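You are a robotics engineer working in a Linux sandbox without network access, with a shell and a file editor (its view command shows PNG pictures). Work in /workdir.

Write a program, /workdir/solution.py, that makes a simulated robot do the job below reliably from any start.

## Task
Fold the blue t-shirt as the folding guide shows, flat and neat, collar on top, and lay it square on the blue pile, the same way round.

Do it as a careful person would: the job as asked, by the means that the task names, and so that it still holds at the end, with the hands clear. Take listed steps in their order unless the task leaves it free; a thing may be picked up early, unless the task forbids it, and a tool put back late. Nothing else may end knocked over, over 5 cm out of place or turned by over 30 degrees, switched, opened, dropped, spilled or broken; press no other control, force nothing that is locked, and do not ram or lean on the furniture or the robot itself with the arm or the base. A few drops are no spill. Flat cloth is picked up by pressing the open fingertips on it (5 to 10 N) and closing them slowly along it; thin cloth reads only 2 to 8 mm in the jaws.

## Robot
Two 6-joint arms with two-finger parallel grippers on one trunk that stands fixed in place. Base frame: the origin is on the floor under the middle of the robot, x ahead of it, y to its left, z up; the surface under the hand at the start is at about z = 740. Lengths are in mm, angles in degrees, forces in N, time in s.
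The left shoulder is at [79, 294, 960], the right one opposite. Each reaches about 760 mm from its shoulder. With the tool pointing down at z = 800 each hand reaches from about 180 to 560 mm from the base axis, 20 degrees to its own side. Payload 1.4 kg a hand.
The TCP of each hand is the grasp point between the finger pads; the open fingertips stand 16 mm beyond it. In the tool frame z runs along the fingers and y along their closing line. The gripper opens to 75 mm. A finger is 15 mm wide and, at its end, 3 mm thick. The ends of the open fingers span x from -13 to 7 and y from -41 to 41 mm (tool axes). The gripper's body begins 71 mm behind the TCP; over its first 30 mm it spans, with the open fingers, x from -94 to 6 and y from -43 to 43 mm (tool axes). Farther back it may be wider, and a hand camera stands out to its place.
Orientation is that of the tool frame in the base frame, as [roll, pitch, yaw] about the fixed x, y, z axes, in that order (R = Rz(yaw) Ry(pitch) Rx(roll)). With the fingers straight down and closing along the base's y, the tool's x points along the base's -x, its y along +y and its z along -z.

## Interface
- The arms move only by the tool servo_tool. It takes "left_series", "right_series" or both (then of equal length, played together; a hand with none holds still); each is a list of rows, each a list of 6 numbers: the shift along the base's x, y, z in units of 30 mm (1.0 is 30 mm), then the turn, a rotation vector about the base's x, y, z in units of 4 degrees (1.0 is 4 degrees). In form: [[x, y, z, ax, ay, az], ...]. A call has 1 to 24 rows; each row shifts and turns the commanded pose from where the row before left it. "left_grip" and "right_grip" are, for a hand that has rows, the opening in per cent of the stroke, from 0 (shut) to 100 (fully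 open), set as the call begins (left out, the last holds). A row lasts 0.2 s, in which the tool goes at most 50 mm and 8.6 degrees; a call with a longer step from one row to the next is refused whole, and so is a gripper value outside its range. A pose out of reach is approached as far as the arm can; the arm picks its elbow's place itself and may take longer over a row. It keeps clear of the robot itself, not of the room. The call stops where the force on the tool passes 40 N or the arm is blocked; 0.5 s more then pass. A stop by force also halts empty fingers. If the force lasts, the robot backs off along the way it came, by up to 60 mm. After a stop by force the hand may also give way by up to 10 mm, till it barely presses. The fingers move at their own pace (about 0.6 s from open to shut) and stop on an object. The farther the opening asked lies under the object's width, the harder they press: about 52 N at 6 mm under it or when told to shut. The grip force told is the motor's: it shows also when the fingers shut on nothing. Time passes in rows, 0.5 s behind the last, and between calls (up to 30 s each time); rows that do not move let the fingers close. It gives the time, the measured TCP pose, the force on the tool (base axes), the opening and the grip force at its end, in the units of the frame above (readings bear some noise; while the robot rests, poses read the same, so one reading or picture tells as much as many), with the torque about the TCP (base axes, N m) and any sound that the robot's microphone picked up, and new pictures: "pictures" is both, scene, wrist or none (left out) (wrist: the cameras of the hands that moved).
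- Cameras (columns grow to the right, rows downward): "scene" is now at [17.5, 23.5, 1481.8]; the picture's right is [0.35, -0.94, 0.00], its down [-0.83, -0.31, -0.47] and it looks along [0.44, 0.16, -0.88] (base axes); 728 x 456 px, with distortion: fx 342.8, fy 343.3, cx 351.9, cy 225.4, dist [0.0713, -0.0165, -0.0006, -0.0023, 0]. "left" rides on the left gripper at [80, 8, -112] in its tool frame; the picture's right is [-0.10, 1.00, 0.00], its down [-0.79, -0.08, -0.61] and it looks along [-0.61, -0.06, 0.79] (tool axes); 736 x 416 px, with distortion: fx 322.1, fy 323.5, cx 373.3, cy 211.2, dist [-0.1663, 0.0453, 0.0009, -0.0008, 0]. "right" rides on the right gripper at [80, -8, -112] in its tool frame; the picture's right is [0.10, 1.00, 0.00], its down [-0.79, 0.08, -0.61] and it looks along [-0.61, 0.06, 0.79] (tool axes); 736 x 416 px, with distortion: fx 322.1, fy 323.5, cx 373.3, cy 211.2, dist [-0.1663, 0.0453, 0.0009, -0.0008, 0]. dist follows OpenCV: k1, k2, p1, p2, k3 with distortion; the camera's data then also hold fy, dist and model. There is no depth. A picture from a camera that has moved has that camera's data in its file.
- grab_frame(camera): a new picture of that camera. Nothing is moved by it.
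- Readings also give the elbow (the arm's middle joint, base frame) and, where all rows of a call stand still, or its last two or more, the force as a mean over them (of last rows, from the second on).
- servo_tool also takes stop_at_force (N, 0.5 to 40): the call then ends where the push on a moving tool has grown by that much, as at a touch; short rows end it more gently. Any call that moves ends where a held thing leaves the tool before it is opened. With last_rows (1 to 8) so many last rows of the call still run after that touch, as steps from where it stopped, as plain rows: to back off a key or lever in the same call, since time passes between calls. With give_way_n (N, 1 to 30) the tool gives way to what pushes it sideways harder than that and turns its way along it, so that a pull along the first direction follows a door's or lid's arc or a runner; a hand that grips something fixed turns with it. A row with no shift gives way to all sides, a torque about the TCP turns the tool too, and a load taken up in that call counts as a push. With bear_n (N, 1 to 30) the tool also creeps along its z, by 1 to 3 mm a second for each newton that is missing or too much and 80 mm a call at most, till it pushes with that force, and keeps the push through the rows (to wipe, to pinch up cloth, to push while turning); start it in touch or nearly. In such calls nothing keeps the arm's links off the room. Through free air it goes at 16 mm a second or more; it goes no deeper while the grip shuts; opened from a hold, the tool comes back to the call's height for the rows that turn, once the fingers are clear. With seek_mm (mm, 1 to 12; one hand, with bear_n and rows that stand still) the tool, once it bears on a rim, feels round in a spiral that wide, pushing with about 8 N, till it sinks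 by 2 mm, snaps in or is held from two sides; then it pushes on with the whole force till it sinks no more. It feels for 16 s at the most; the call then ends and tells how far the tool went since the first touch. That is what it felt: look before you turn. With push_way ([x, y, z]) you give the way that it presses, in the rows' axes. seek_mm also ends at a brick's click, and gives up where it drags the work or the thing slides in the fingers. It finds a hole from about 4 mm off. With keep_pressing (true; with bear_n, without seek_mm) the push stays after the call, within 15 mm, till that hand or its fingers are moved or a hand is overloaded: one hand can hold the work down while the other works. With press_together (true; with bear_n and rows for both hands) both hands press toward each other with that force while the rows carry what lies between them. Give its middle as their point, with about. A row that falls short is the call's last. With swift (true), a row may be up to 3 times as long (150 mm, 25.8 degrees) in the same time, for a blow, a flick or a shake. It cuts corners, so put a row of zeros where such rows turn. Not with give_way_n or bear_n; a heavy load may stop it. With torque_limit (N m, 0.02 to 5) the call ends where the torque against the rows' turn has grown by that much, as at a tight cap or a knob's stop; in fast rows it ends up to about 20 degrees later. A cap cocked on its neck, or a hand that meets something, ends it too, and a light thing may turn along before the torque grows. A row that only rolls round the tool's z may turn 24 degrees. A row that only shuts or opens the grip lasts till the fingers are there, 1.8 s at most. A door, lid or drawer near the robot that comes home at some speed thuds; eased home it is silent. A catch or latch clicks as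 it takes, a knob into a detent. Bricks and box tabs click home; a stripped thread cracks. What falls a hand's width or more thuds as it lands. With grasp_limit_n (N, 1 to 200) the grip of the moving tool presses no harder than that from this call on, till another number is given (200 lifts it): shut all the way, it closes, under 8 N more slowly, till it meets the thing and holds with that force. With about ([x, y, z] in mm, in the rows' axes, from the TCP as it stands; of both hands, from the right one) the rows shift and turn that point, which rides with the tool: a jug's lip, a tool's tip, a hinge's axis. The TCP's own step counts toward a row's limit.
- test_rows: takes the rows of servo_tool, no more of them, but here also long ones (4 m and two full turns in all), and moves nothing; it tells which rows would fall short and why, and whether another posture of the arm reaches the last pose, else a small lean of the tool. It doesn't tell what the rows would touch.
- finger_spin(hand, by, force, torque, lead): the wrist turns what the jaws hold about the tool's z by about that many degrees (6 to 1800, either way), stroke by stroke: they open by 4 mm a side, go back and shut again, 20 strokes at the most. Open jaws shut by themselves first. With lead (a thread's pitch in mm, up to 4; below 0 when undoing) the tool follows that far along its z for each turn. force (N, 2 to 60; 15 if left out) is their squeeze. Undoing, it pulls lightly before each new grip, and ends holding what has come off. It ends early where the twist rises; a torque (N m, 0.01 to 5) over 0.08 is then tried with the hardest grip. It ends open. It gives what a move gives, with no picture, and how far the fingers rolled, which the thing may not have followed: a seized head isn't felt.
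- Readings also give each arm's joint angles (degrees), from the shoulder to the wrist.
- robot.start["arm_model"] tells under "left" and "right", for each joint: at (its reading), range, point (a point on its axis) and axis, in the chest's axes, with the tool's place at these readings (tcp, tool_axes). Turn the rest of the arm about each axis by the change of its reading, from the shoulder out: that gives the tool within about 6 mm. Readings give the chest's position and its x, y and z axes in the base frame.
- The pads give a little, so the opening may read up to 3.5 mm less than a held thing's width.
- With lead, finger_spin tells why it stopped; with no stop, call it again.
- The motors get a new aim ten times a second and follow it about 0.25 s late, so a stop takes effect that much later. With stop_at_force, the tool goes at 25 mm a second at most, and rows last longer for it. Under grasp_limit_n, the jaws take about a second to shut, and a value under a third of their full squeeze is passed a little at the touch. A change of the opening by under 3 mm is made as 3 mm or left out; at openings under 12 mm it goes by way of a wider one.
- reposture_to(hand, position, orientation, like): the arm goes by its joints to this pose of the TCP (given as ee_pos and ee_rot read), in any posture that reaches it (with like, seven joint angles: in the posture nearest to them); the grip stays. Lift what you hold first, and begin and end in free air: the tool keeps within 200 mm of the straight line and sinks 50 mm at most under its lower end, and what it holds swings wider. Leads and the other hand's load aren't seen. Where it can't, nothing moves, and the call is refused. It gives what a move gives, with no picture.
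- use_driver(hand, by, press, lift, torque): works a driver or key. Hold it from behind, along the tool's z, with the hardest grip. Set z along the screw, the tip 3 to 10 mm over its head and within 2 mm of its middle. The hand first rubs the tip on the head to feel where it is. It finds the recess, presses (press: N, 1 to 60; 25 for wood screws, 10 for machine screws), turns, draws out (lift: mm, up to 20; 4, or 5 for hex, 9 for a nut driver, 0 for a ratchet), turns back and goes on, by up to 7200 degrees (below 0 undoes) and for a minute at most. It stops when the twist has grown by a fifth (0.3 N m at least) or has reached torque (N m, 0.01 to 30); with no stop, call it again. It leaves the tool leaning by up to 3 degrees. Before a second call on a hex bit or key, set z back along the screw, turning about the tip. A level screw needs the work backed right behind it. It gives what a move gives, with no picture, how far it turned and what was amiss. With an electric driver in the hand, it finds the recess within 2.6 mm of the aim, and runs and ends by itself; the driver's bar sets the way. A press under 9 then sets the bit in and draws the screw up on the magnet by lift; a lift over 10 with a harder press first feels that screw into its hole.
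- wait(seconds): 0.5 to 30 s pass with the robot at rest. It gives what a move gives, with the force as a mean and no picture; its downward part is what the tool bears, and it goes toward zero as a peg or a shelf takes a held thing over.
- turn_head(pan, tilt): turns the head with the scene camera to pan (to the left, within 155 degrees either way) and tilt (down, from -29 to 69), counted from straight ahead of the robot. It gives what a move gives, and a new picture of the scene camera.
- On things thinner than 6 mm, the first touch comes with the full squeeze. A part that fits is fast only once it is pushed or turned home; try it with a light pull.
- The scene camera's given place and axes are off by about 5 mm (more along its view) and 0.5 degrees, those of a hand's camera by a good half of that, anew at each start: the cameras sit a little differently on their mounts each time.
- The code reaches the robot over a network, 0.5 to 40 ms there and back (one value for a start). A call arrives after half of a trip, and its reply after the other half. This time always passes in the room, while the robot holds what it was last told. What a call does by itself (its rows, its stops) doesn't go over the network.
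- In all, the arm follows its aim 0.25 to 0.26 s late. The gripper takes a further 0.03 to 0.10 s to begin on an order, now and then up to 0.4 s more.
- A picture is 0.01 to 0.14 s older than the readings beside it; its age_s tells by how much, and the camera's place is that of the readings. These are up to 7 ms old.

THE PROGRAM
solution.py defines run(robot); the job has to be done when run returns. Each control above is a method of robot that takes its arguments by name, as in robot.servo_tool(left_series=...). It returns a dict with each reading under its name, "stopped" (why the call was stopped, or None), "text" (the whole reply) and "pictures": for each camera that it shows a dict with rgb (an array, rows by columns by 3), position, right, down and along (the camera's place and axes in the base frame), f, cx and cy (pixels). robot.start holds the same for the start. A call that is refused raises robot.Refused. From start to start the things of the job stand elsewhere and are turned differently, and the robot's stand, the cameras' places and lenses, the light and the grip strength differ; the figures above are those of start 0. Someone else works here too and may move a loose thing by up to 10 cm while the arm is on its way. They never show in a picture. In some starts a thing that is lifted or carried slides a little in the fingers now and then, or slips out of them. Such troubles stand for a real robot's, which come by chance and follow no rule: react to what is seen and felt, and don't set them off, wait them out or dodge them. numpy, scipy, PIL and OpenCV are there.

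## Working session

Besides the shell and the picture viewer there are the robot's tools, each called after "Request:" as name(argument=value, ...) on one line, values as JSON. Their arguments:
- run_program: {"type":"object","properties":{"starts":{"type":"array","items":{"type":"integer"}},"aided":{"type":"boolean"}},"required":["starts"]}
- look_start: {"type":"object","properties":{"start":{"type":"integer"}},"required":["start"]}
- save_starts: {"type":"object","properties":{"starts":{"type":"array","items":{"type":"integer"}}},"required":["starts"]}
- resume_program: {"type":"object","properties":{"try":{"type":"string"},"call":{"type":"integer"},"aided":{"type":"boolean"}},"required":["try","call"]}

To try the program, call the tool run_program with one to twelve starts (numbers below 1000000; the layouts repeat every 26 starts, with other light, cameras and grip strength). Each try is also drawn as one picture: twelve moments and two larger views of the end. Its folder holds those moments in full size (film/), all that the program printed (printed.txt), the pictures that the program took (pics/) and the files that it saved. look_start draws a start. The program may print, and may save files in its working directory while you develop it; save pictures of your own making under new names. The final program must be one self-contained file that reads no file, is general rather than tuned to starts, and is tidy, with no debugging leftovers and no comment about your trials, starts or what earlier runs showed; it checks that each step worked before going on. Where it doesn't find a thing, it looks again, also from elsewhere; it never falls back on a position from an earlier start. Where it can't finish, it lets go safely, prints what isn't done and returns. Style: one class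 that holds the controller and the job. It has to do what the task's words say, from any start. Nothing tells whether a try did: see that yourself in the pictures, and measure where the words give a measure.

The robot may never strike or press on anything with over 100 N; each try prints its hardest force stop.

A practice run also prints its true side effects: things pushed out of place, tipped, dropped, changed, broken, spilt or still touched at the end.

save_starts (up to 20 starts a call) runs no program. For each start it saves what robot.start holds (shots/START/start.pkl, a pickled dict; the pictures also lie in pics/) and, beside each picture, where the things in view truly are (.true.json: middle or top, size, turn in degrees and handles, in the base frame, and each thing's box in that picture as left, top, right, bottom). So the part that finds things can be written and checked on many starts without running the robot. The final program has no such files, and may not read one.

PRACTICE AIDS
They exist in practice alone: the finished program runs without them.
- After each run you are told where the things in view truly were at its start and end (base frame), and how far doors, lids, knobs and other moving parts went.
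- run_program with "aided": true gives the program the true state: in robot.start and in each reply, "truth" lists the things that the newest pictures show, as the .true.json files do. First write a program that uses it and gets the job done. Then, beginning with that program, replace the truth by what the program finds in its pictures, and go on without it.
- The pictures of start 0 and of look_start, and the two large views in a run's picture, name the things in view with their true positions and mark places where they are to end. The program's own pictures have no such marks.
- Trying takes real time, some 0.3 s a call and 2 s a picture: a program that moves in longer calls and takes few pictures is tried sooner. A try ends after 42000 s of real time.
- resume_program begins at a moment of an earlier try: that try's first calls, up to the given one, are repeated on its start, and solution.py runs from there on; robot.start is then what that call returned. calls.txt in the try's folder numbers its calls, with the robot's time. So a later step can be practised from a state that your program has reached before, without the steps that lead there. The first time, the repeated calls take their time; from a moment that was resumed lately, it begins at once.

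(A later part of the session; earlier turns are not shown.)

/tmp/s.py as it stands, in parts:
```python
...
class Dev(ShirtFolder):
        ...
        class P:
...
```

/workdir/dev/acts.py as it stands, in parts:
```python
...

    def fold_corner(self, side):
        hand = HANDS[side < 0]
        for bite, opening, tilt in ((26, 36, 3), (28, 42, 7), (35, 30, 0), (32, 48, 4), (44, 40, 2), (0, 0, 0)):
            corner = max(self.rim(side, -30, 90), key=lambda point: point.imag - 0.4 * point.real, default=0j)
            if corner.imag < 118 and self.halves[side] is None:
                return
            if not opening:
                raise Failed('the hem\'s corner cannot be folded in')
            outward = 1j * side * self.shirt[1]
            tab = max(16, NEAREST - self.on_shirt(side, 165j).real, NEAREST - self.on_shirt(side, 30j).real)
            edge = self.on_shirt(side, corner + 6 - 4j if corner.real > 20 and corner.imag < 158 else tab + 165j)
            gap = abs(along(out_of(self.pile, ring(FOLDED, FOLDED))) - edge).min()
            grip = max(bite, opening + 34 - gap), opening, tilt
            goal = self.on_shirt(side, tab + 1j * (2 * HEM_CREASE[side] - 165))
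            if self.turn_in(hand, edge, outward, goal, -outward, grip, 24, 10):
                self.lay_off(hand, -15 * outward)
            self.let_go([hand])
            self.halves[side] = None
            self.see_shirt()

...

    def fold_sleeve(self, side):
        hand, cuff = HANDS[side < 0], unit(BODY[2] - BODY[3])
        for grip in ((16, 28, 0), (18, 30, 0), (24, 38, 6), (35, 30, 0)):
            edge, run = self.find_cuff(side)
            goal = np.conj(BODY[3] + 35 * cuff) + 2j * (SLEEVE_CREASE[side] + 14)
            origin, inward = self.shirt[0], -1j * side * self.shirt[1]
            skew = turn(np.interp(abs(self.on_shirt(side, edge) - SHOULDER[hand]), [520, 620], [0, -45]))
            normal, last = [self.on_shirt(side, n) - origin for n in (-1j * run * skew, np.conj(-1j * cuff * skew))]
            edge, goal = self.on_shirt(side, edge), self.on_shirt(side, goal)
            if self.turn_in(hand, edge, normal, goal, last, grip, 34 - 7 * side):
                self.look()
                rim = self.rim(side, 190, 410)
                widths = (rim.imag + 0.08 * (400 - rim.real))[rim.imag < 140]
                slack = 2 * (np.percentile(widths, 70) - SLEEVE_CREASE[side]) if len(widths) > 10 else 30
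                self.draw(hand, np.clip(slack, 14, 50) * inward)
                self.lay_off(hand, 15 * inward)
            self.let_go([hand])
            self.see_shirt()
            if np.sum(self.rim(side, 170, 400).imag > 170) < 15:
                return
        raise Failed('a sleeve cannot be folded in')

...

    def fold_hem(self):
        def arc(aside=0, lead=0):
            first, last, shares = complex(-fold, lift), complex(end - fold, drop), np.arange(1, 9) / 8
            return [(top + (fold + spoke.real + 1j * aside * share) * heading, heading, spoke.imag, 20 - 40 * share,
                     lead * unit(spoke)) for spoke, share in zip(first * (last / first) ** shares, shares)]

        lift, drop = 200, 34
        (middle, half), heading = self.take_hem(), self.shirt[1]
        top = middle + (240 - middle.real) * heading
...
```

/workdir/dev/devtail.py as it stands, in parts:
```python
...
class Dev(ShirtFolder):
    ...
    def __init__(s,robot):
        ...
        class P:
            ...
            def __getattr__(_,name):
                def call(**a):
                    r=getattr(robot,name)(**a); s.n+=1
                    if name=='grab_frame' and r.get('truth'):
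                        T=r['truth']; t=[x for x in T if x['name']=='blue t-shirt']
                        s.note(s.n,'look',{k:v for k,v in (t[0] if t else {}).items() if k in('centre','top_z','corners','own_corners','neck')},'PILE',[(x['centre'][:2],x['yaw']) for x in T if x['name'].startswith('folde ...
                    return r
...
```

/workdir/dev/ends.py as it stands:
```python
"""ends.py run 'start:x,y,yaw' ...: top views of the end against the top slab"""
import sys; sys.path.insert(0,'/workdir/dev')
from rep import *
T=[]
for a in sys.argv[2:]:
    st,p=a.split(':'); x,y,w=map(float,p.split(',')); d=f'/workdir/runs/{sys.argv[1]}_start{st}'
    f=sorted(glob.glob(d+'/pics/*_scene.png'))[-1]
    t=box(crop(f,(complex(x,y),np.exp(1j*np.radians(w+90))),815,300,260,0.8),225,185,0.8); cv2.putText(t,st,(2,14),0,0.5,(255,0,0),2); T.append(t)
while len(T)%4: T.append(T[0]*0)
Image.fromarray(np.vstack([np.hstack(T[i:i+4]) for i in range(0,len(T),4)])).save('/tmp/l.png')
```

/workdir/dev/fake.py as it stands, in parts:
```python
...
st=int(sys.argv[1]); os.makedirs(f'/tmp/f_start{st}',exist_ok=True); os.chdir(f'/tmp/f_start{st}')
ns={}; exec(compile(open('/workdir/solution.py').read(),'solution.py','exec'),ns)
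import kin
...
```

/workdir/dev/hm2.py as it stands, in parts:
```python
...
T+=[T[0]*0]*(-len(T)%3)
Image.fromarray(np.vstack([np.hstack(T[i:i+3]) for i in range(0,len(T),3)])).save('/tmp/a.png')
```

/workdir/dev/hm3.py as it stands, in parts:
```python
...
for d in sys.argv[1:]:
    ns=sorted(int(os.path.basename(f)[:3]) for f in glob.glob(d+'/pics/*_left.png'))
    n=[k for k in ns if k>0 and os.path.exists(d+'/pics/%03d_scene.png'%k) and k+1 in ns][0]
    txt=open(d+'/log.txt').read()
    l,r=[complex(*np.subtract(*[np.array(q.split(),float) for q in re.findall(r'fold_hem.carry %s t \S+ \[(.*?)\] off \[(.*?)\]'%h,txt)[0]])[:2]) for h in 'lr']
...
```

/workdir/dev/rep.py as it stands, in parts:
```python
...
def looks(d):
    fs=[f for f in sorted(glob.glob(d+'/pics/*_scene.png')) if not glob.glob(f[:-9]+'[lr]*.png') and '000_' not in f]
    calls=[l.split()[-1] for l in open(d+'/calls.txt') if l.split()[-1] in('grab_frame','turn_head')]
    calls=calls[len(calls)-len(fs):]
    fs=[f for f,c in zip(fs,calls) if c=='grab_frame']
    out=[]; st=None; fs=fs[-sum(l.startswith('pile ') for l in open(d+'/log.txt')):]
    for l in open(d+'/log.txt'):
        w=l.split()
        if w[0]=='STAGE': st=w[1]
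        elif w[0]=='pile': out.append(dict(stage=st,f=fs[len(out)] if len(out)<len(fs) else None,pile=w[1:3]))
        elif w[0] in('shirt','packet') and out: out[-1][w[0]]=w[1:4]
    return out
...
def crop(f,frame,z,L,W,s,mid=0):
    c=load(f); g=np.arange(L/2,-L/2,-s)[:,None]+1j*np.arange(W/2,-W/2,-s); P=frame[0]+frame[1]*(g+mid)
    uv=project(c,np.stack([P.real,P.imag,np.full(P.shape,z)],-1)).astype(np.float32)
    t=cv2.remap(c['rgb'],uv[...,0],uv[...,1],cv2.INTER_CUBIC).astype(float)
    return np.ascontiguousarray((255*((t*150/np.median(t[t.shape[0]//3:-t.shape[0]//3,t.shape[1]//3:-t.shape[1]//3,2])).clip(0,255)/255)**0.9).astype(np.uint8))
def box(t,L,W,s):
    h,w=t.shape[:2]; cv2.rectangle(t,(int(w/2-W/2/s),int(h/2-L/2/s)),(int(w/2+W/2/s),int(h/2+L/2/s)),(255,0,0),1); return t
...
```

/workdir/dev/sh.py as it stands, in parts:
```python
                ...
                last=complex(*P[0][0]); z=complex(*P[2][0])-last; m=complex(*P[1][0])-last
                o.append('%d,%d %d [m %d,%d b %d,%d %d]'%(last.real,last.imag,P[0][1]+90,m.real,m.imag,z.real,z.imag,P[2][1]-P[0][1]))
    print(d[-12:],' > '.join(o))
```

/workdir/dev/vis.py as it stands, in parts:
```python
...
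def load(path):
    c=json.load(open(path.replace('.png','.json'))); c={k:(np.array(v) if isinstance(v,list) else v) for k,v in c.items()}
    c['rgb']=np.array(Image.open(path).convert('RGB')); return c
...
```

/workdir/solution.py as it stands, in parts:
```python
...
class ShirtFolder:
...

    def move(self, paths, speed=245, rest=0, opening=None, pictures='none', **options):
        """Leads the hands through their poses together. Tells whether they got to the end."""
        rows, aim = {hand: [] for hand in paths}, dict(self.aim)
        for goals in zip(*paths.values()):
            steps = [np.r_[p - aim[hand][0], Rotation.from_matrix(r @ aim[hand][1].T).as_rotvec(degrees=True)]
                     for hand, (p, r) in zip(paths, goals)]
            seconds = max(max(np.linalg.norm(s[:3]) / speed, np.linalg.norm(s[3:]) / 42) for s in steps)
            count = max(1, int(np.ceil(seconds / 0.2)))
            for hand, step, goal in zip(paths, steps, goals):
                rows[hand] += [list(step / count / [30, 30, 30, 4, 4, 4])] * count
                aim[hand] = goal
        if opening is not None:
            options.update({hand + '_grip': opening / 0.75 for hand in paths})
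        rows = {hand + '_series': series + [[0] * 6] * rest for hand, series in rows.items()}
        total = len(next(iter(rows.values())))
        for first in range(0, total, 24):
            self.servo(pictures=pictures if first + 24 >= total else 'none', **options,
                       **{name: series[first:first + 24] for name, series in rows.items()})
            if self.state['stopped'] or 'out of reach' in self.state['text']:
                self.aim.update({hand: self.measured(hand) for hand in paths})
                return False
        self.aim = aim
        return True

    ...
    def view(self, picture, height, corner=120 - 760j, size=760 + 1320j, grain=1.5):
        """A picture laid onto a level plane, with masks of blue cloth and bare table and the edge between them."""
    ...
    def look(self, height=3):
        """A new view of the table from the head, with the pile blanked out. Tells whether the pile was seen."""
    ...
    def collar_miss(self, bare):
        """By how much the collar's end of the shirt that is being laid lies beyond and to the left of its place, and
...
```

Request:
run_program(starts=[898,899,900,901,902,903,904,905,906,907,908,909])

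```text
start 898: the program ran to its end; ended at 236 s after 172 calls; force stops 0; side effects: none; picture: runs/079_start898/film.png
truly, at the start (base frame, mm): blue t-shirt middle [412.0, 140.0, 742.0], its own corners (two of the hem, then the upper outer ends) [[175.0, -19.0, 742.0], [186.0, 314.0, 742.0], [535.0, 388.0, 743.0], [519.0, -116.0, 743.0]], the middle of its top edge [615.0, 134.0, 742.0], 100% lying open; folded blue t-shirt middle [417.0, -363.0, 792.0], turned -76.0 degrees; folded blue t-shirt middle [424.0, -363.0, 771.0], turned -75.0 degrees; folded blue t-shirt middle [428.0, -356.0, 750.0], turned -78.0 degrees; folding guide middle [754.0, 229.0, 873.0], turned -78.0 degrees
truly, at the end (base frame, mm): blue t-shirt middle [395.0, -362.0, 816.0], its own corners (two of the hem, then the upper outer ends) [[470.0, -328.0, 807.0], [482.0, -359.0, 807.0], [461.0, -316.0, 813.0], [441.0, -408.0, 813.0]], the middle of its top edge [509.0, -324.0, 804.0], 28% lying open; folded blue t-shirt middle [417.0, -364.0, 792.0], turned -79.0 degrees; folded blue t-shirt middle [424.0, -363.0, 771.0], turned -78.0 degrees; folded blue t-shirt middle [430.0, -360.0, 750.0], turned -76.0 degrees

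start 899: the program ran to its end; ended at 264 s after 190 calls; force stops 0; side effects: none; picture: runs/079_start899/film.png
truly, at the start (base frame, mm): blue t-shirt middle [448.0, 32.0, 742.0], its own corners (two of the hem, then the upper outer ends) [[259.0, -182.0, 742.0], [184.0, 142.0, 742.0], [502.0, 304.0, 743.0], [616.0, -188.0, 743.0]], the middle of its top edge [645.0, 78.0, 742.0], 100% lying open; folded blue t-shirt middle [306.0, -451.0, 792.0], turned -93.0 degrees; folded blue t-shirt middle [309.0, -460.0, 771.0], turned -92.0 degrees; folded blue t-shirt middle [314.0, -456.0, 750.0], turned -94.0 degrees; folding guide middle [777.0, -96.0, 873.0], turned -90.0 degrees
truly, at the end (base frame, mm): blue t-shirt middle [294.0, -439.0, 815.0], its own corners (two of the hem, then the upper outer ends) [[381.0, -414.0, 807.0], [360.0, -487.0, 811.0], [345.0, -407.0, 818.0], [349.0, -490.0, 819.0]], the middle of its top edge [415.0, -455.0, 804.0], 30% lying open; folded blue t-shirt middle [313.0, -439.0, 792.0], turned -96.0 degrees; folded blue t-shirt middle [317.0, -450.0, 771.0], turned -95.0 degrees; folded blue t-shirt middle [321.0, -448.0, 750.0], turned -94.0 degrees

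start 900: the program ran to its end; ended at 235 s after 173 calls; force stops 0; side effects: none; picture: runs/079_start900/film.png
truly, at the start (base frame, mm): blue t-shirt middle [464.0, 58.0, 742.0], its own corners (two of the hem, then the upper outer ends) [[225.0, -100.0, 742.0], [238.0, 233.0, 742.0], [588.0, 305.0, 743.0], [568.0, -199.0, 743.0]], the middle of its top edge [666.0, 50.0, 742.0], 100% lying open; folded blue t-shirt middle [330.0, -466.0, 792.0], turned -81.0 degrees; folded blue t-shirt middle [336.0, -467.0, 771.0], turned -80.0 degrees; folded blue t-shirt middle [341.0, -461.0, 750.0], turned -83.0 degrees
truly, at the end (base frame, mm): blue t-shirt middle [302.0, -460.0, 818.0], its own corners (two of the hem, then the upper outer ends) [[374.0, -397.0, 813.0], [399.0, -496.0, 812.0], [371.0, -422.0, 814.0], [347.0, -500.0, 811.0]], the middle of its top edge [418.0, -429.0, 804.0], 28% lying open; folded blue t-shirt middle [324.0, -456.0, 792.0], turned -86.0 degrees; folded blue t-shirt middle [331.0, -457.0, 771.0], turned -85.0 degrees; folded blue t-shirt middle [336.0, -453.0, 750.0], turned -82.0 degrees

start 901: the program ran to its end; ended at 263 s after 188 calls; force stops 0; side effects: none; picture: runs/079_start901/film.png
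truly, at the start (base frame, mm): blue t-shirt middle [426.0, 153.0, 742.0], its own corners (two of the hem, then the upper outer ends) [[191.0, -8.0, 742.0], [199.0, 325.0, 742.0], [547.0, 403.0, 743.0], [535.0, -102.0, 743.0]], the middle of its top edge [629.0, 148.0, 742.0], 100% lying open; folded blue t-shirt middle [330.0, -279.0, 792.0], turned -84.0 degrees; folded blue t-shirt middle [336.0, -280.0, 771.0], turned -83.0 degrees; folded blue t-shirt middle [342.0, -276.0, 750.0], turned -86.0 degrees
truly, at the end (base frame, mm): blue t-shirt middle [310.0, -284.0, 816.0], its own corners (two of the hem, then the upper outer ends) [[404.0, -241.0, 807.0], [379.0, -347.0, 812.0], [343.0, -254.0, 817.0], [340.0, -323.0, 820.0]], the middle of its top edge [432.0, -282.0, 804.0], 29% lying open; folded blue t-shirt middle [328.0, -286.0, 792.0], turned -88.0 degrees; folded blue t-shirt middle [335.0, -290.0, 771.0], turned -88.0 degrees; folded blue t-shirt middle [342.0, -287.0, 750.0], turned -87.0 degrees

start 902: the program ran to its end; ended at 216 s after 157 calls; force stops 0; side effects: none; picture: runs/079_start902/film.png
truly, at the start (base frame, mm): blue t-shirt middle [498.0, 87.0, 742.0], its own corners (two of the hem, then the upper outer ends) [[283.0, -102.0, 742.0], [250.0, 230.0, 742.0], [587.0, 349.0, 743.0], [637.0, -153.0, 743.0]], the middle of its top edge [699.0, 107.0, 742.0], 100% lying open; folded blue t-shirt middle [479.0, -363.0, 792.0], turned -88.0 degrees; folded blue t-shirt middle [486.0, -364.0, 771.0], turned -87.0 degrees; folded blue t-shirt middle [491.0, -358.0, 750.0], turned -89.0 degrees
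truly, at the end (base frame, mm): blue t-shirt middle [458.0, -344.0, 814.0], its own corners (two of the hem, then the upper outer ends) [[542.0, -281.0, 808.0], [560.0, -436.0, 815.0], [497.0, -305.0, 824.0], [510.0, -375.0, 812.0]], the middle of its top edge [580.0, -357.0, 804.0], 30% lying open; folded blue t-shirt middle [475.0, -356.0, 792.0], turned -92.0 degrees; folded blue t-shirt middle [482.0, -353.0, 771.0], turned -90.0 degrees; folded blue t-shirt middle [488.0, -355.0, 750.0], turned -93.0 degrees

start 903: the program ran to its end; ended at 291 s after 206 calls; force stops 1, the hardest at 40 N; side effects: none; picture: runs/079_start903/film.png
truly, at the start (base frame, mm): blue t-shirt middle [444.0, -82.0, 742.0], its own corners (two of the hem, then the upper outer ends) [[209.0, -244.0, 742.0], [215.0, 89.0, 742.0], [563.0, 168.0, 743.0], [553.0, -337.0, 743.0]], the middle of its top edge [646.0, -86.0, 742.0], 100% lying open; folded blue t-shirt middle [329.0, -523.0, 792.0], turned -119.0 degrees; folded blue t-shirt middle [327.0, -528.0, 771.0], turned -118.0 degrees; folded blue t-shirt middle [334.0, -524.0, 750.0], turned -121.0 degrees
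truly, at the end (base frame, mm): blue t-shirt middle [302.0, -542.0, 817.0], its own corners (two of the hem, then the upper outer ends) [[401.0, -558.0, 816.0], [331.0, -609.0, 807.0], [356.0, -533.0, 816.0], [334.0, -600.0, 811.0]], the middle of its top edge [405.0, -606.0, 804.0], 29% lying open; folded blue t-shirt middle [322.0, -545.0, 792.0], turned -122.0 degrees; folded blue t-shirt middle [321.0, -545.0, 771.0], turned -120.0 degrees; folded blue t-shirt middle [328.0, -543.0, 750.0], turned -117.0 degrees

start 904: the program ran to its end; ended at 246 s after 176 calls; force stops 0; side effects: none; picture: runs/079_start904/film.png
truly, at the start (base frame, mm): blue t-shirt middle [431.0, 130.0, 742.0], its own corners (two of the hem, then the upper outer ends) [[222.0, -64.0, 742.0], [180.0, 266.0, 742.0], [513.0, 395.0, 743.0], [576.0, -106.0, 743.0]], the middle of its top edge [632.0, 156.0, 742.0], 100% lying open; folded blue t-shirt middle [303.0, -322.0, 792.0], turned -77.0 degrees; folded blue t-shirt middle [309.0, -323.0, 771.0], turned -76.0 degrees; folded blue t-shirt middle [313.0, -315.0, 750.0], turned -79.0 degrees
truly, at the end (base frame, mm): blue t-shirt middle [279.0, -314.0, 815.0], its own corners (two of the hem, then the upper outer ends) [[366.0, -253.0, 811.0], [353.0, -369.0, 810.0], [324.0, -267.0, 817.0], [328.0, -354.0, 819.0]], the middle of its top edge [402.0, -295.0, 804.0], 30% lying open; folded blue t-shirt middle [298.0, -317.0, 792.0], turned -82.0 degrees; folded blue t-shirt middle [305.0, -317.0, 771.0], turned -81.0 degrees; folded blue t-shirt middle [310.0, -315.0, 750.0], turned -82.0 degrees

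start 905: the program ran to its end; ended at 289 s after 205 calls; force stops 0; side effects: family pile was pushed out of place; picture: runs/079_start905/film.png
truly, at the start (base frame, mm): blue t-shirt middle [478.0, 24.0, 742.0], its own corners (two of the hem, then the upper outer ends) [[260.0, -160.0, 742.0], [234.0, 172.0, 742.0], [572.0, 284.0, 743.0], [612.0, -219.0, 743.0]], the middle of its top edge [680.0, 40.0, 742.0], 100% lying open; folded blue t-shirt middle [416.0, -446.0, 792.0], turned -98.0 degrees; folded blue t-shirt middle [419.0, -456.0, 771.0], turned -96.0 degrees; folded blue t-shirt middle [424.0, -453.0, 750.0], turned -99.0 degrees
truly, at the end (base frame, mm): blue t-shirt middle [345.0, -411.0, 814.0], its own corners (two of the hem, then the upper outer ends) [[456.0, -353.0, 758.0], [402.0, -468.0, 804.0], [395.0, -390.0, 820.0], [436.0, -422.0, 805.0]], the middle of its top edge [440.0, -459.0, 799.0], 28% lying open; folded blue t-shirt middle [328.0, -425.0, 792.0], turned -114.0 degrees; folded blue t-shirt middle [335.0, -431.0, 771.0], turned -111.0 degrees; folded blue t-shirt middle [340.0, -435.0, 750.0], turned -108.0 degrees
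The job is not finished: a place is out of the right hand's reach

start 906: the program ran to its end; ended at 321 s after 229 calls; force stops 0; side effects: none; picture: runs/079_start906/film.png
truly, at the start (base frame, mm): blue t-shirt middle [492.0, -5.0, 742.0], its own corners (two of the hem, then the upper outer ends) [[291.0, -208.0, 742.0], [235.0, 120.0, 742.0], [562.0, 263.0, 743.0], [647.0, -234.0, 743.0]], the middle of its top edge [691.0, 30.0, 742.0], 100% lying open; folded blue t-shirt middle [465.0, -432.0, 792.0], turned -125.0 degrees; folded blue t-shirt middle [462.0, -436.0, 771.0], turned -124.0 degrees; folded blue t-shirt middle [470.0, -435.0, 750.0], turned -127.0 degrees
truly, at the end (base frame, mm): blue t-shirt middle [424.0, -399.0, 816.0], its own corners (two of the hem, then the upper outer ends) [[508.0, -445.0, 807.0], [442.0, -483.0, 812.0], [452.0, -420.0, 813.0], [410.0, -453.0, 821.0]], the middle of its top edge [503.0, -490.0, 804.0], 28% lying open; folded blue t-shirt middle [434.0, -423.0, 792.0], turned -136.0 degrees; folded blue t-shirt middle [432.0, -426.0, 771.0], turned -134.0 degrees; folded blue t-shirt middle [434.0, -424.0, 750.0], turned -133.0 degrees

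start 907: the program ran to its end; ended at 225 s after 168 calls; force stops 0; side effects: none; picture: runs/079_start907/film.png
truly, at the start (base frame, mm): blue t-shirt middle [429.0, 39.0, 742.0], its own corners (two of the hem, then the upper outer ends) [[201.0, -133.0, 742.0], [194.0, 200.0, 742.0], [539.0, 293.0, 743.0], [549.0, -211.0, 743.0]], the middle of its top edge [632.0, 43.0, 742.0], 100% lying open; folding guide middle [774.0, 102.0, 873.0], turned -101.0 degrees; folded blue t-shirt middle [374.0, -425.0, 792.0], turned -65.0 degrees
truly, at the end (base frame, mm): blue t-shirt middle [346.0, -437.0, 815.0], its own corners (two of the hem, then the upper outer ends) [[407.0, -332.0, 809.0], [426.0, -468.0, 808.0], [374.0, -376.0, 817.0], [401.0, -463.0, 819.0]], the middle of its top edge [456.0, -377.0, 804.0], 31% lying open; folded blue t-shirt middle [361.0, -427.0, 792.0], turned -67.0 degrees; folded blue t-shirt middle [366.0, -435.0, 771.0], turned -66.0 degrees; folded blue t-shirt middle [369.0, -433.0, 750.0], turned -67.0 degrees

start 908: the program ran to its end; ended at 269 s after 185 calls; force stops 0; side effects: none; picture: runs/079_start908/film.png
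truly, at the start (base frame, mm): blue t-shirt middle [454.0, -22.0, 742.0], its own corners (two of the hem, then the upper outer ends) [[218.0, -183.0, 742.0], [227.0, 150.0, 742.0], [573.0, 227.0, 742.0], [563.0, -277.0, 743.0]], the middle of its top edge [657.0, -27.0, 742.0], 100% lying open; folded blue t-shirt middle [338.0, -425.0, 792.0], turned -98.0 degrees; folded blue t-shirt middle [340.0, -433.0, 771.0], turned -97.0 degrees; folded blue t-shirt middle [346.0, -430.0, 750.0], turned -100.0 degrees
truly, at the end (base frame, mm): blue t-shirt middle [309.0, -424.0, 817.0], its own corners (two of the hem, then the upper outer ends) [[402.0, -424.0, 807.0], [345.0, -482.0, 808.0], [384.0, -414.0, 820.0], [358.0, -468.0, 808.0]], the middle of its top edge [425.0, -449.0, 804.0], 28% lying open; folded blue t-shirt middle [325.0, -432.0, 792.0], turned -108.0 degrees; folded blue t-shirt middle [326.0, -445.0, 771.0], turned -107.0 degrees; folded blue t-shirt middle [330.0, -444.0, 750.0], turned -106.0 degrees

start 909: the program ran to its end; ended at 253 s after 191 calls; force stops 0; side effects: none; picture: runs/079_start909/film.png
truly, at the start (base frame, mm): blue t-shirt middle [440.0, 33.0, 742.0], its own corners (two of the hem, then the upper outer ends) [[222.0, -151.0, 742.0], [196.0, 181.0, 742.0], [535.0, 294.0, 743.0], [574.0, -210.0, 743.0]], the middle of its top edge [642.0, 49.0, 742.0], 100% lying open; folded blue t-shirt middle [317.0, -274.0, 792.0], turned -85.0 degrees; folded blue t-shirt middle [324.0, -278.0, 771.0], turned -84.0 degrees; folded blue t-shirt middle [328.0, -273.0, 750.0], turned -87.0 degrees
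truly, at the end (base frame, mm): blue t-shirt middle [309.0, -271.0, 817.0], its own corners (two of the hem, then the upper outer ends) [[381.0, -192.0, 806.0], [399.0, -312.0, 811.0], [369.0, -246.0, 820.0], [359.0, -316.0, 820.0]], the middle of its top edge [429.0, -268.0, 804.0], 31% lying open; folded blue t-shirt middle [325.0, -274.0, 792.0], turned -84.0 degrees; folded blue t-shirt middle [332.0, -277.0, 771.0], turned -83.0 degrees; folded blue t-shirt middle [337.0, -276.0, 750.0], turned -85.0 degrees
```

```bash
cd /workdir/dev && python3 ends.py 079 898:417,-364,-79 899:313,-439,-96 900:324,-456,-86 901:328,-286,-88 902:475,-356,-92 903:322,-545,-122 904:298,-317,-82 905:328,-425,-114 906:434,-423,-136 907:361,-427,-67 908:325,-432,-108 909:325,-274,-84; tail -50 ../runs/079_start905/calls.txt | awk '{printf "%s %s %s; ",$1,$2,substr($4,1,4)}'; ls ../runs/079_start905/pics | grep png | tail -22 | tr '\n' ' '
```

```text
156 218.5 serv; 157 220.2 serv; 158 222.5 serv; 159 222.5 grab; 160 227.2 serv; 161 228.9 serv; 162 229.6 serv; 163 230.3 serv; 164 231.0 serv; 165 231.8 serv; 166 235.3 serv; 167 236.0 serv; 168 236.7 serv; 169 237.4 serv; 170 238.2 serv; 171 238.9 serv; 172 239.6 serv; 173 242.3 serv; 174 244.1 serv; 175 248.0 serv; 176 248.0 grab; 177 251.0 serv; 178 252.8 serv; 179 253.6 serv; 180 254.3 serv; 181 256.6 serv; 182 257.3 serv; 183 258.1 serv; 184 258.8 serv; 185 259.5 serv; 186 260.2 serv; 187 262.3 serv; 188 264.1 serv; 189 267.2 serv; 190 267.2 grab; 191 271.0 serv; 192 272.8 serv; 193 273.5 serv; 194 274.2 serv; 195 274.9 serv; 196 277.2 serv; 197 277.9 serv; 198 278.7 serv; 199 279.4 serv; 200 280.1 serv; 201 280.8 serv; 202 282.9 serv; 203 284.7 serv; 204 288.6 serv; 205 288.6 grab; 041_scene.png 042_right.png 058_scene.png 059_right.png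 071_scene.png 079_scene.png 080_left.png 080_right.png 094_scene.png 097_scene.png 102_scene.png 114_scene.png 128_scene.png 129_scene.png 130_left.png 130_right.png 146_scene.png 168_scene.png 184_scene.png 203_scene.png 218_scene.png 234_scene.png 
```

View /tmp/l.png

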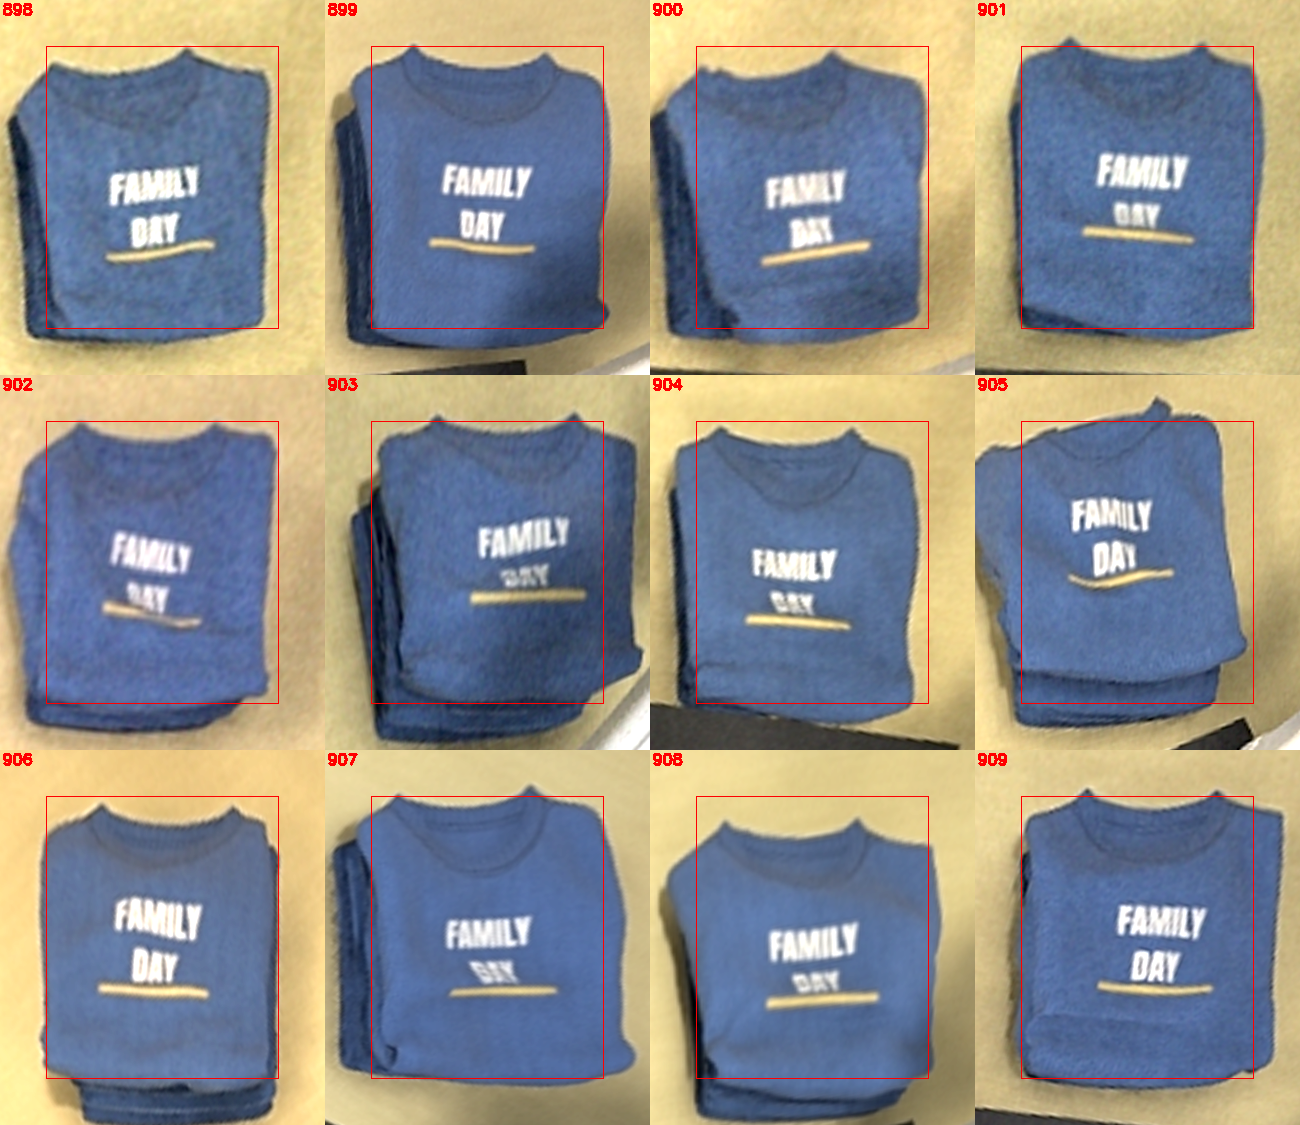

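View /workdir/runs/079_start905/film.png

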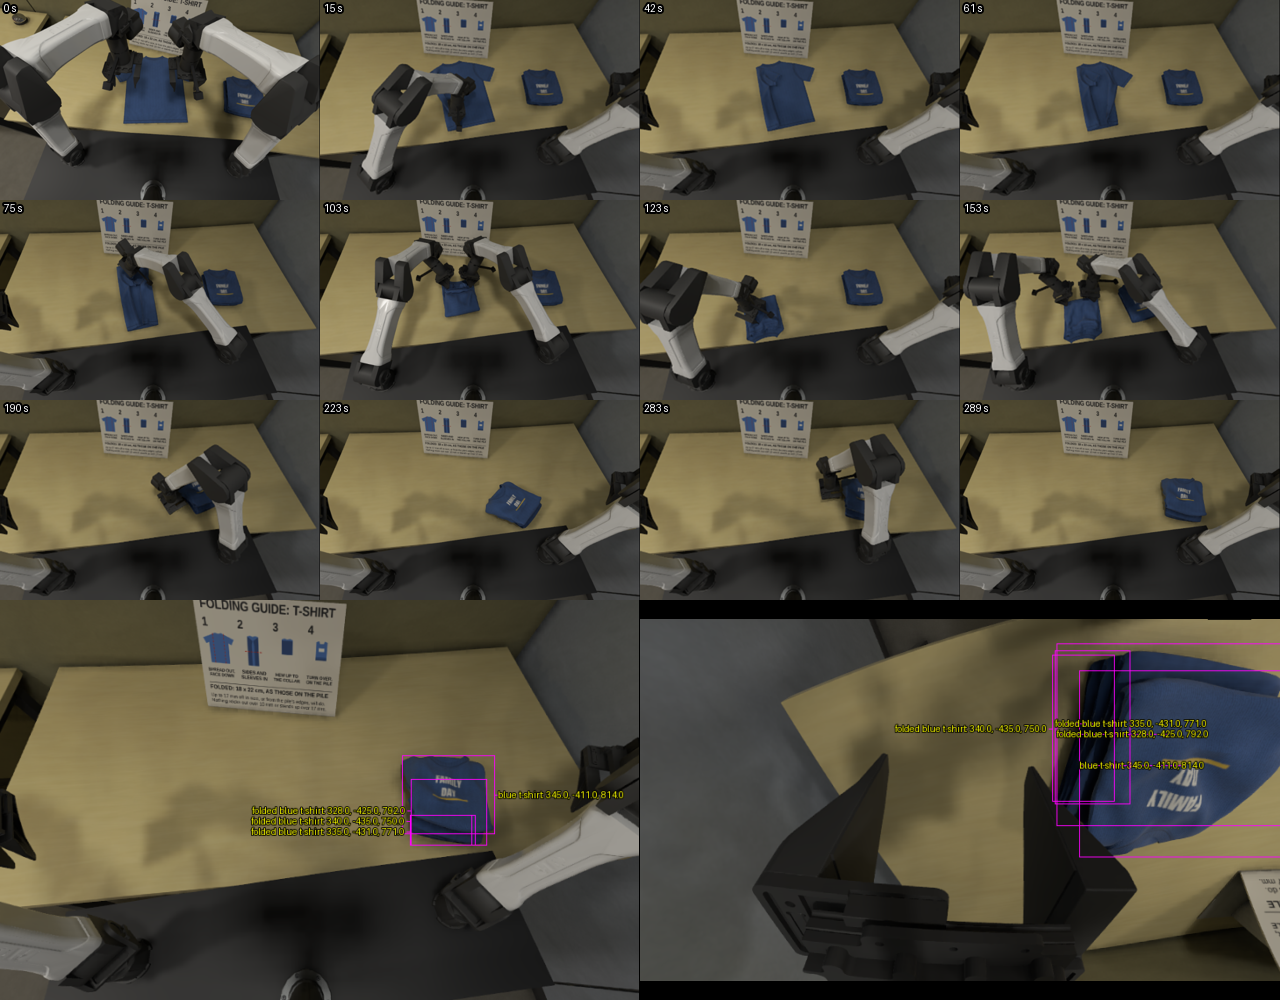

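```bash
cd /workdir/dev && cat > ul.py <<'E'
"""ul.py dirs: what an un-aided run saw while laying"""
import sys,glob,os,importlib.util
from rep import *
from types import SimpleNamespace as NS
sp=importlib.util.spec_from_file_location('sol','/workdir/solution.py'); m=importlib.util.module_from_spec(sp); sp.loader.exec_module(m)
rows=[]
for d in sys.argv[1:]:
    s=m.ShirtFolder.__new__(m.ShirtFolder); s.pile=None; s.pile_height=60; s.uppermost=0j,1
    num=lambda f:int(os.path.basename(f)[:3])
    n=max(map(num,glob.glob(d+'/pics/*_left.png'))); F=sorted(glob.glob(d+'/pics/*_scene.png')); cur=[None]
    s.robot=NS(grab_frame=lambda camera:{'pictures':{'scene':load(cur[0])}})
    cur[0]=[f for f in F if num(f)<n][-1]; s.look(); P=s.pile; bare=s.view(s.scene.picture,65).edge; out=[]; T=[]
    for f in [f for f in F if num(f)>n][:9]:
        cur[0]=f; r=s.collar_miss(bare)
        if r==(0,0,0): break
        out.append('%d:%d,%d,%d'%(num(f),*r)); T.append(box(crop(f,P,805,300,280,1.7),225,185,1.7))
    print(d[-3:],'%d,%d %d'%(P[0].real,P[0].imag,np.angle(P[1],deg=True)),*out)
    T=(T+[T[0]*0]*9)[:9]; t=np.ascontiguousarray(np.hstack(T)); cv2.putText(t,d[-3:],(2,14),0,0.5,(255,0,0),2); rows.append(t)
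Image.fromarray(np.vstack(rows[:7])).save('/tmp/a.png')
E
python3 ul.py ../runs/079_start{898,900,902,903,905,907,908,899,901,904,906,909}
```

```text
898 368,-190 0 172:13,14,4 174:4,11,11 176:-5,6,6 180:-5,5,5 181:-5,5,5 198:-17,-44,0
900 304,-179 -3 169:-2,3,9 171:-4,3,8 173:-5,2,7 175:-8,0,6 179:-8,1,5 180:-8,1,5
902 438,-187 15 156:10,3,8 158:3,3,2 160:0,3,1 166:1,3,1 167:0,3,1
903 313,-196 -2 195:9,-7,1 197:8,-7,0 199:0,-4,1 203:0,-6,1 204:0,-6,1
905 370,-193 11 146:12,27,6
907 296,-208 -2 167:7,1,3 169:7,0,4 171:7,1,5 173:2,3,4 178:1,2,4 179:1,2,4
908 329,-207 -9 190:2,11,6 192:-3,10,2 194:-5,7,0 198:-5,8,-1 199:-5,8,-1
899 317,-187 -1 187:5,-4,0 189:6,-5,-1 191:8,-5,-3 193:3,-3,-5 195:0,-2,-3 197:-1,-1,-3 201:-1,-1,-2 202:-1,-1,-2
901 328,-196 -2 186:9,7,4 188:7,4,1 190:0,3,-1 192:-1,2,-2 196:0,1,-2 197:0,1,-2 213:4,-44,0
904 302,-181 -8 177:10,13,6 179:3,9,3 181:0,5,-1 183:-2,3,-2 187:-1,5,-1 188:-1,5,-1 202:-14,-44,0
906 430,-205 6 196:7,18,8 198:2,14,4 200:-2,12,1 202:-5,10,-1 204:-7,8,-2 208:-7,8,-2 209:-7,8,-2
909 320,-196 2 190:6,-1,1 192:6,-2,1 194:10,-1,0 196:2,-1,1 200:2,-1,1 201:2,-1,1 216:-2,-44,11
```

View /tmp/a.png

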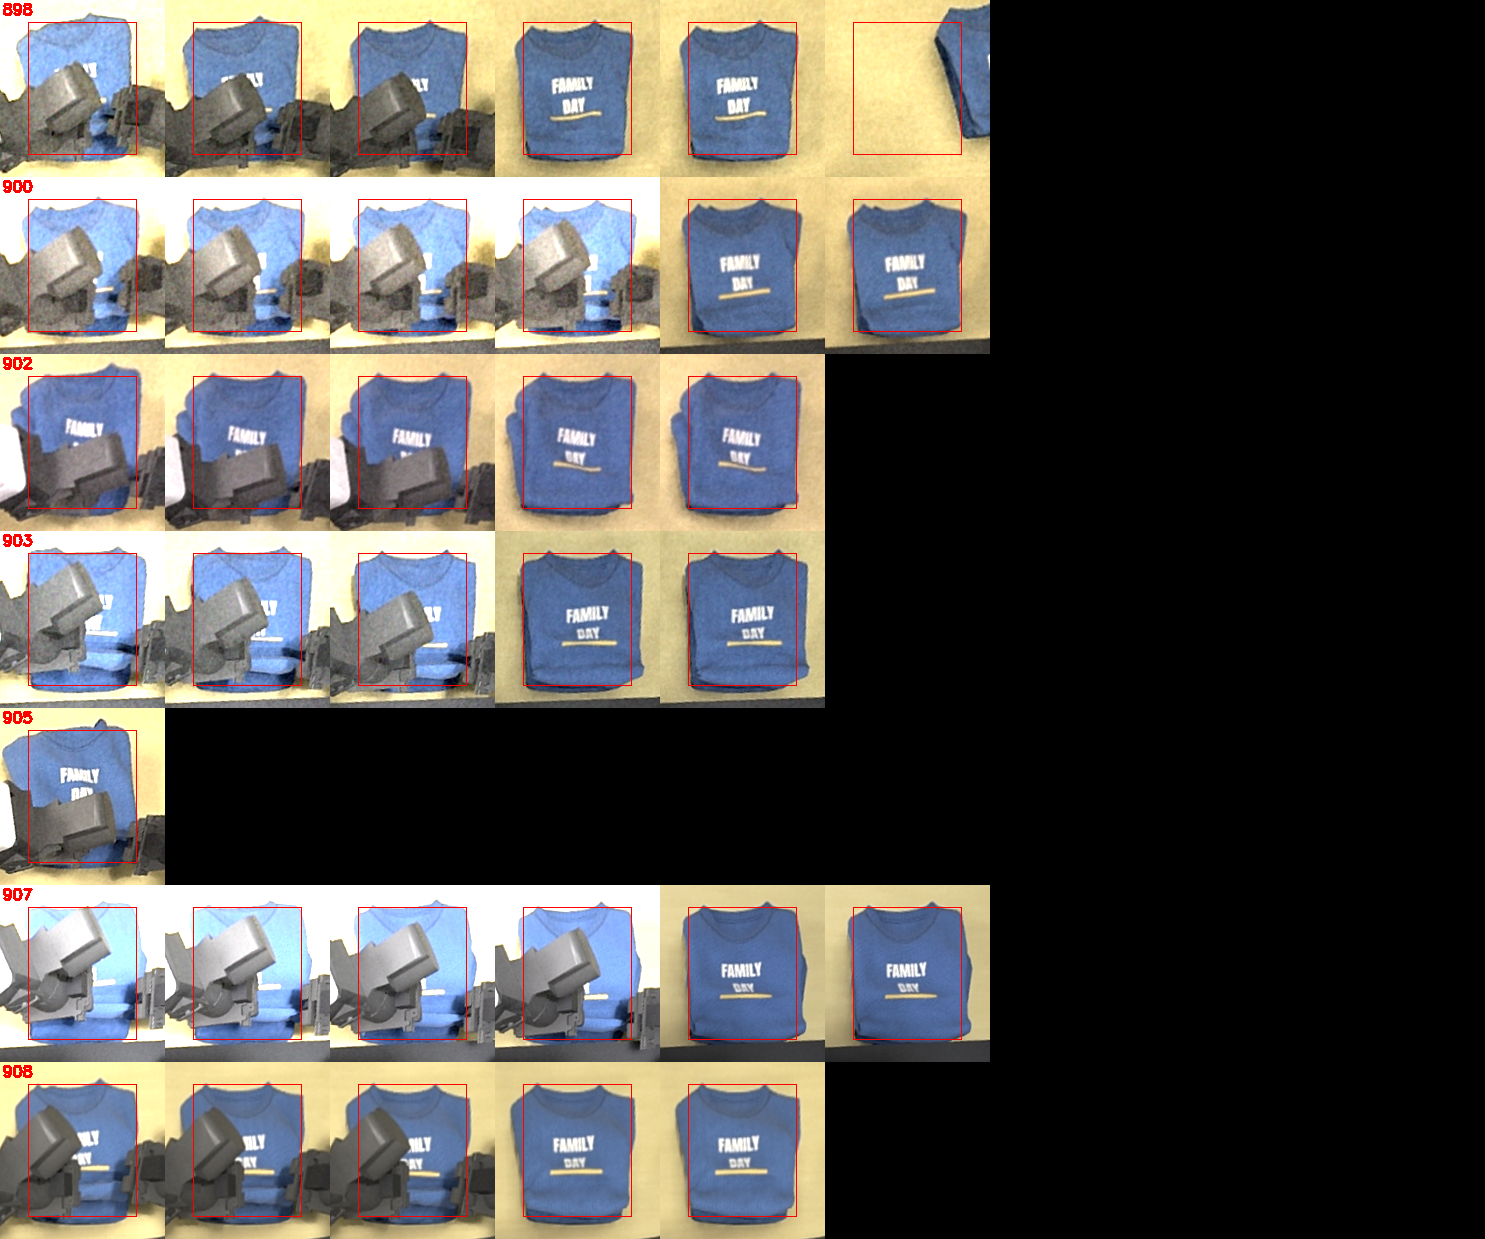

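```bash
cd /workdir/dev && cat > hc.py <<'E'
"""hc.py dirs: the hem's own corners (along from neck, lateral) at each stage"""
import sys,ast,numpy as np
for d in sys.argv[1:]:
    st=None; S={}
    for l in open(d+'/log.txt'):
        if l.startswith('STAGE'): st=l.split()[1]
        elif ' look ' in l:
            t=ast.literal_eval(l.split(' look ')[1].split(' PILE ')[0])
            if not t: continue
            n=complex(*t['neck'][:2]); h=n-complex(*t['centre'][:2]); h/=abs(h)
            C=[(complex(*c[:2])-n)/h for c in t['own_corners'][:2]]
            k='strip' if st in('fold_corner','fold_sleeve') else 'top' if t['top_z']>900 else 'laid' if t['centre'][2]>800 else 'held' if st=='fold_hem' and t['top_z']>780 and 'top' in S and 'held' not in S else 'hem' if st=='fold_hem' else 'turn'
            S[k]=' '.join('%4d,%3d'%(c.real,c.imag*(-1 if k=='laid' else 1)) for c in C) if k!='top' else ' '.join('z%d,%3d'%(o[2]-740,c.imag) for o,c in zip(t['own_corners'],C))
    print(d[-12:].replace('start',''),' | '.join(S.get(k,' '*17) for k in('strip','top','held','hem','turn','laid')))
E
python3 hc.py ../runs/07[2456]_*
```

```text
072_799 -421,-13 -411, -2 | z212,  8 z195, 12 |  -17, -4  -32, 17 | -422,-10 -412,  0 |  -18,  1  -30, 21 |  -28,-49  -45, 38
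072_816 -410,-15 -416, 11 | z199, -9 z196, 13 |  -17, -8  -14, 21 |                   |  -19, -6  -15, 21 |  -17,-20  -32, 58
072_819 -423,-35 -403,-17 | z202,-23 z181, -2 |  -28, -2  -51,  7 |                   |  -28, -1  -47, 12 |  -44,-66  -48, 37
072_828 -412,-18 -412,  3 | z202,-27 z203,  6 |  -25, -7  -32, 22 |                   |  -21, -4  -35, 29 |  -24,-23  -54, 53
072_829 -414,-37 -406, -8 | z206,-24 z195,  2 |  -25,-22  -34, 12 |                   |  -24,-19  -35, 15 |  -28,-63  -67, 47
072_830 -410,-14 -421,-12 | z185,-12 z192,-11 |  -25,-16  -21, -5 | -402,-13 -415,-10 |  -17,-13  -20,  0 |  -16,-33  -21, 53
072_832 -410,-12 -413,  3 | z201, -2 z191, 11 |  -13,-11  -15, 21 |                   |   -9,-10  -16, 27 |  -14,-66  -26, 51
072_834 -412,-21 -415, -6 | z199, -9 z194,  1 |  -41, -3  -47,  6 |                   |  -38, -4  -46, 10 |  -71,-26  -77, 24
072_835 -418,-20 -418, 16 | z208,-17 z209, 17 |  -31,-11  -22, 16 |                   |  -30, -8  -25, 15 |  -33,-27  -44, 33
072_838 -420, -7 -412, -1 | z210, -2 z201,  0 |  -33, -5  -27, 10 |                   |  -30, -2  -25, 15 |  -27,-26  -32, 54
072_841 -398, -4 -406,  0 | z188,  3 z198, 15 |  -33,-11  -28,  5 |                   |  -32,-13  -28,  7 |  -32,-45  -35, 38
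072_842 -404,-18 -410,  4 | z195,-19 z196,  8 |  -22,-11  -29, 18 |                   |  -23,-11  -31, 19 |  -29,-40  -40, 34
074_758 -417,-11 -416,  0 | z215,  1 z212,  9 |  -11,-13   -7, 10 |                   |   -7,  3  -17, 53 |   -6,-58  -28, 34
074_780 -418,-33 -414, 12 | z189,-19 z190,  6 |  -33, -6  -45, 29 |                   |  -16,  4  -32, 43 |  -34,-44  -75, 50
074_781 -415, -9 -417,  0 | z197,  4 z203, 16 |                   |  -32, -4  -30, 20 |  -29, -5  -28, 16 |  -43,-32  -39, 20
074_791 -417,-24 -415, 11 | z176,-18 z178, 27 |  -54,  6  -58, 46 |                   |  -48,  4  -57, 48 |  -79,-31 -139, 65
074_794 -414,  4 -413,-14 | z203, -1 z187,-17 |  -44,  0  -66, -5 |                   |  -43,  4  -64, -1 |  -62,-24 -107, 28
074_805 -417,-13 -414,  5 | z208, -6 z210,  9 |  -32, -8  -25, 11 | -419, -9 -414,  9 |  -32, -6  -26, 22 |  -36,-41  -50, 27
074_828 -411,-17 -413,  9 | z203,-19 z204, 12 |  -20,-12  -34, 22 |                   |  -14, -4  -32, 34 |  -16,-36  -53, 26
074_858 -419,-26 -404, -7 | z195,-12 z187,  5 |  -26,-11  -36, 18 |                   |  -16, -4  -27, 35 |  -27,-38  -46, 54
074_859 -419, -9 -413,  9 | z203,  0 z198, 14 |  -36,-19  -45,  2 |                   |  -31,-10  -46,  5 |  -40,-27  -53, 30
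074_861 -416,-12 -420, 22 | z201, -4 z209, 17 |  -29,  1  -15, 19 |                   |  -26,  5  -16, 23 |  -36,-19  -35, 53
074_862 -417,-23 -407,-12 | z205,-10 z196, -4 |  -30,-12  -31,  6 |                   |  -32, -8  -35, 27 |  -35,-52  -37, 39
074_866 -414,-13 -417,  6 | z196, -9 z205,  5 |  -21, -9  -20, 19 | -417,-10 -420,  9 |  -19,  0  -21, 27 |  -26,-17  -27, 37
075_758 -412,-34 -408, -8 | z204,-31 z214, -1 |  -22,-39   -9, 14 |                   |  -14,-23  -17, 31 |  -35,-102  -24, 52
075_789 -411, -2 -420, 37 | z195, -4 z206, 46 |  -33,-26  -15, 36 |                   |  -33,-26  -15, 32 |  -43,-43  -29, 65
075_790 -410,-13 -415,  5 | z209,-14 z215, 13 |  -12,-20  -13, 22 | -413,-12 -416,  6 |  -12,-19  -13, 21 |  -16,-67  -22, 37
075_791 -417,-23 -414,  8 | z206,-14 z202, 11 |  -26,  2  -43, 38 |                   |  -26,  6  -44, 40 |  -25,-40  -69, 36
075_794 -410, -3 -414,  0 | z201, -7 z204,  4 |  -46,-11  -42,  5 |                   |  -45, -8  -42,  8 |  -58,-30  -86, 24
075_796 -408, -1 -420,  1 | z209,-10 z211,  8 |  -29, -6  -28, 13 |                   |  -27, -2  -27, 20 |  -49,-37  -40, 41
075_828 -417,-19 -410,  3 | z213,-19 z211, 12 |                   |  -12,-18  -19, 20 |  -11,-18  -20, 23 |  -26,-24  -49, 46
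075_862 -416,-10 -412, -1 | z210,-10 z204, 11 |  -20,-22    2, 13 |                   |  -14, -3   -2, 50 |  -18,-39  -33, 62
075_865 -420,-21 -417,  9 | z211,-12 z206, 15 |                   |  -15,-14  -24, 33 |  -15,-13  -25, 33 |  -22,-45  -50, 59
075_866 -413, -7 -420, 11 | z208,-18 z208,  5 |  -25,-12  -15, 14 | -415, -6 -422, 12 |  -19, -7  -14, 21 |  -23,-19  -25, 45
075_870 -419,  0 -419, 27 | z214,  0 z219, 34 |  -17,-19   -8, 26 | -419,  1 -420, 29 |  -14,-11  -10, 25 |  -19,-25  -22, 62
075_871 -415, -7 -412,  2 | z210,  3 z193, 13 |  -24,-20  -16, 20 |                   |  -23,-19  -16, 19 |  -31,-54  -21, 44
076_758 -416, -7 -412,  2 | z211,-19 z208, 12 |  -21,-30  -78, 17 |  -13,-22    5, 30 |    0, -4   -7, 63 |   -7,-33   -5, 79
076_790 -413,-26 -413, 11 | z202,-23 z209, 27 |  -48,-21  -51, 41 |  -20,-18  -22, 40 |  -20,-17  -27, 40 |  -25,-55  -32, 70
076_794 -405,-28 -404,-11 | z211,-12 z206,  0 |  -58,-18  -59,  6 |  -30,-15  -48,  8 |  -29,-12  -48,  9 |  -30,-41 -104, 39
076_796 -405, -2 -420, 13 | z200,-21 z217, 15 |  -43,-19  -44, 46 |  -24,-16  -27, 47 |  -25,-14  -31, 45 |  -50,-46  -60, 52
076_828 -414,-28 -419,  9 | z214,-30 z209, 18 |  -52,-29  -69, 28 |  -12,-30  -18, 27 |   -8,-26  -20, 34 |  -22,-49  -35, 33
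076_834 -413,-13 -411,  1 | z200, -6 z196,  4 |  -52, -7  -55, 20 |  -49,  0  -50, 14 |  -47, -1  -48, 17 |  -63,-19  -52, 56
076_838 -412,-10 -411,  6 | z209,-14 z204,  6 |  -44,-16  -33, 42 |  -27,-14  -25, 31 |  -27,-15  -26, 33 |  -28,-35  -33, 21
076_859 -420, -9 -415,  8 | z207,  3 z204, 25 |  -43,-17  -53, 18 |  -34,-12  -30, 20 |  -31,-11  -30, 20 |  -33,-22  -46, 36
076_862 -423,-64 -411, -8 | z226,-54 z204, 11 |  -43,-43  -54, 34 |   -2,-47  -20, 36 |    6,-38  -22, 40 |   -5,-46  -41, 70
076_866 -413,-14 -413, 15 | z210,-14 z216, 23 |  -59,-16  -39, 30 |  -16,-14  -15, 29 |  -15,-14  -15, 32 |  -38,-29  -31, 44
076_870 -412, -7 -416, 13 | z211, -8 z216, 26 |  -45, -6  -35, 35 |  -14, -5  -19, 22 |  -13, -3  -19, 21 |  -29,-31  -31, 56
076_871 -415,-15 -412,  6 | z204,  0 z190, 21 |  -36,-28  -37, 43 |  -27,-15  -30, 52 |  -28,-18  -32, 56 |  -28,-95  -68, 73
```

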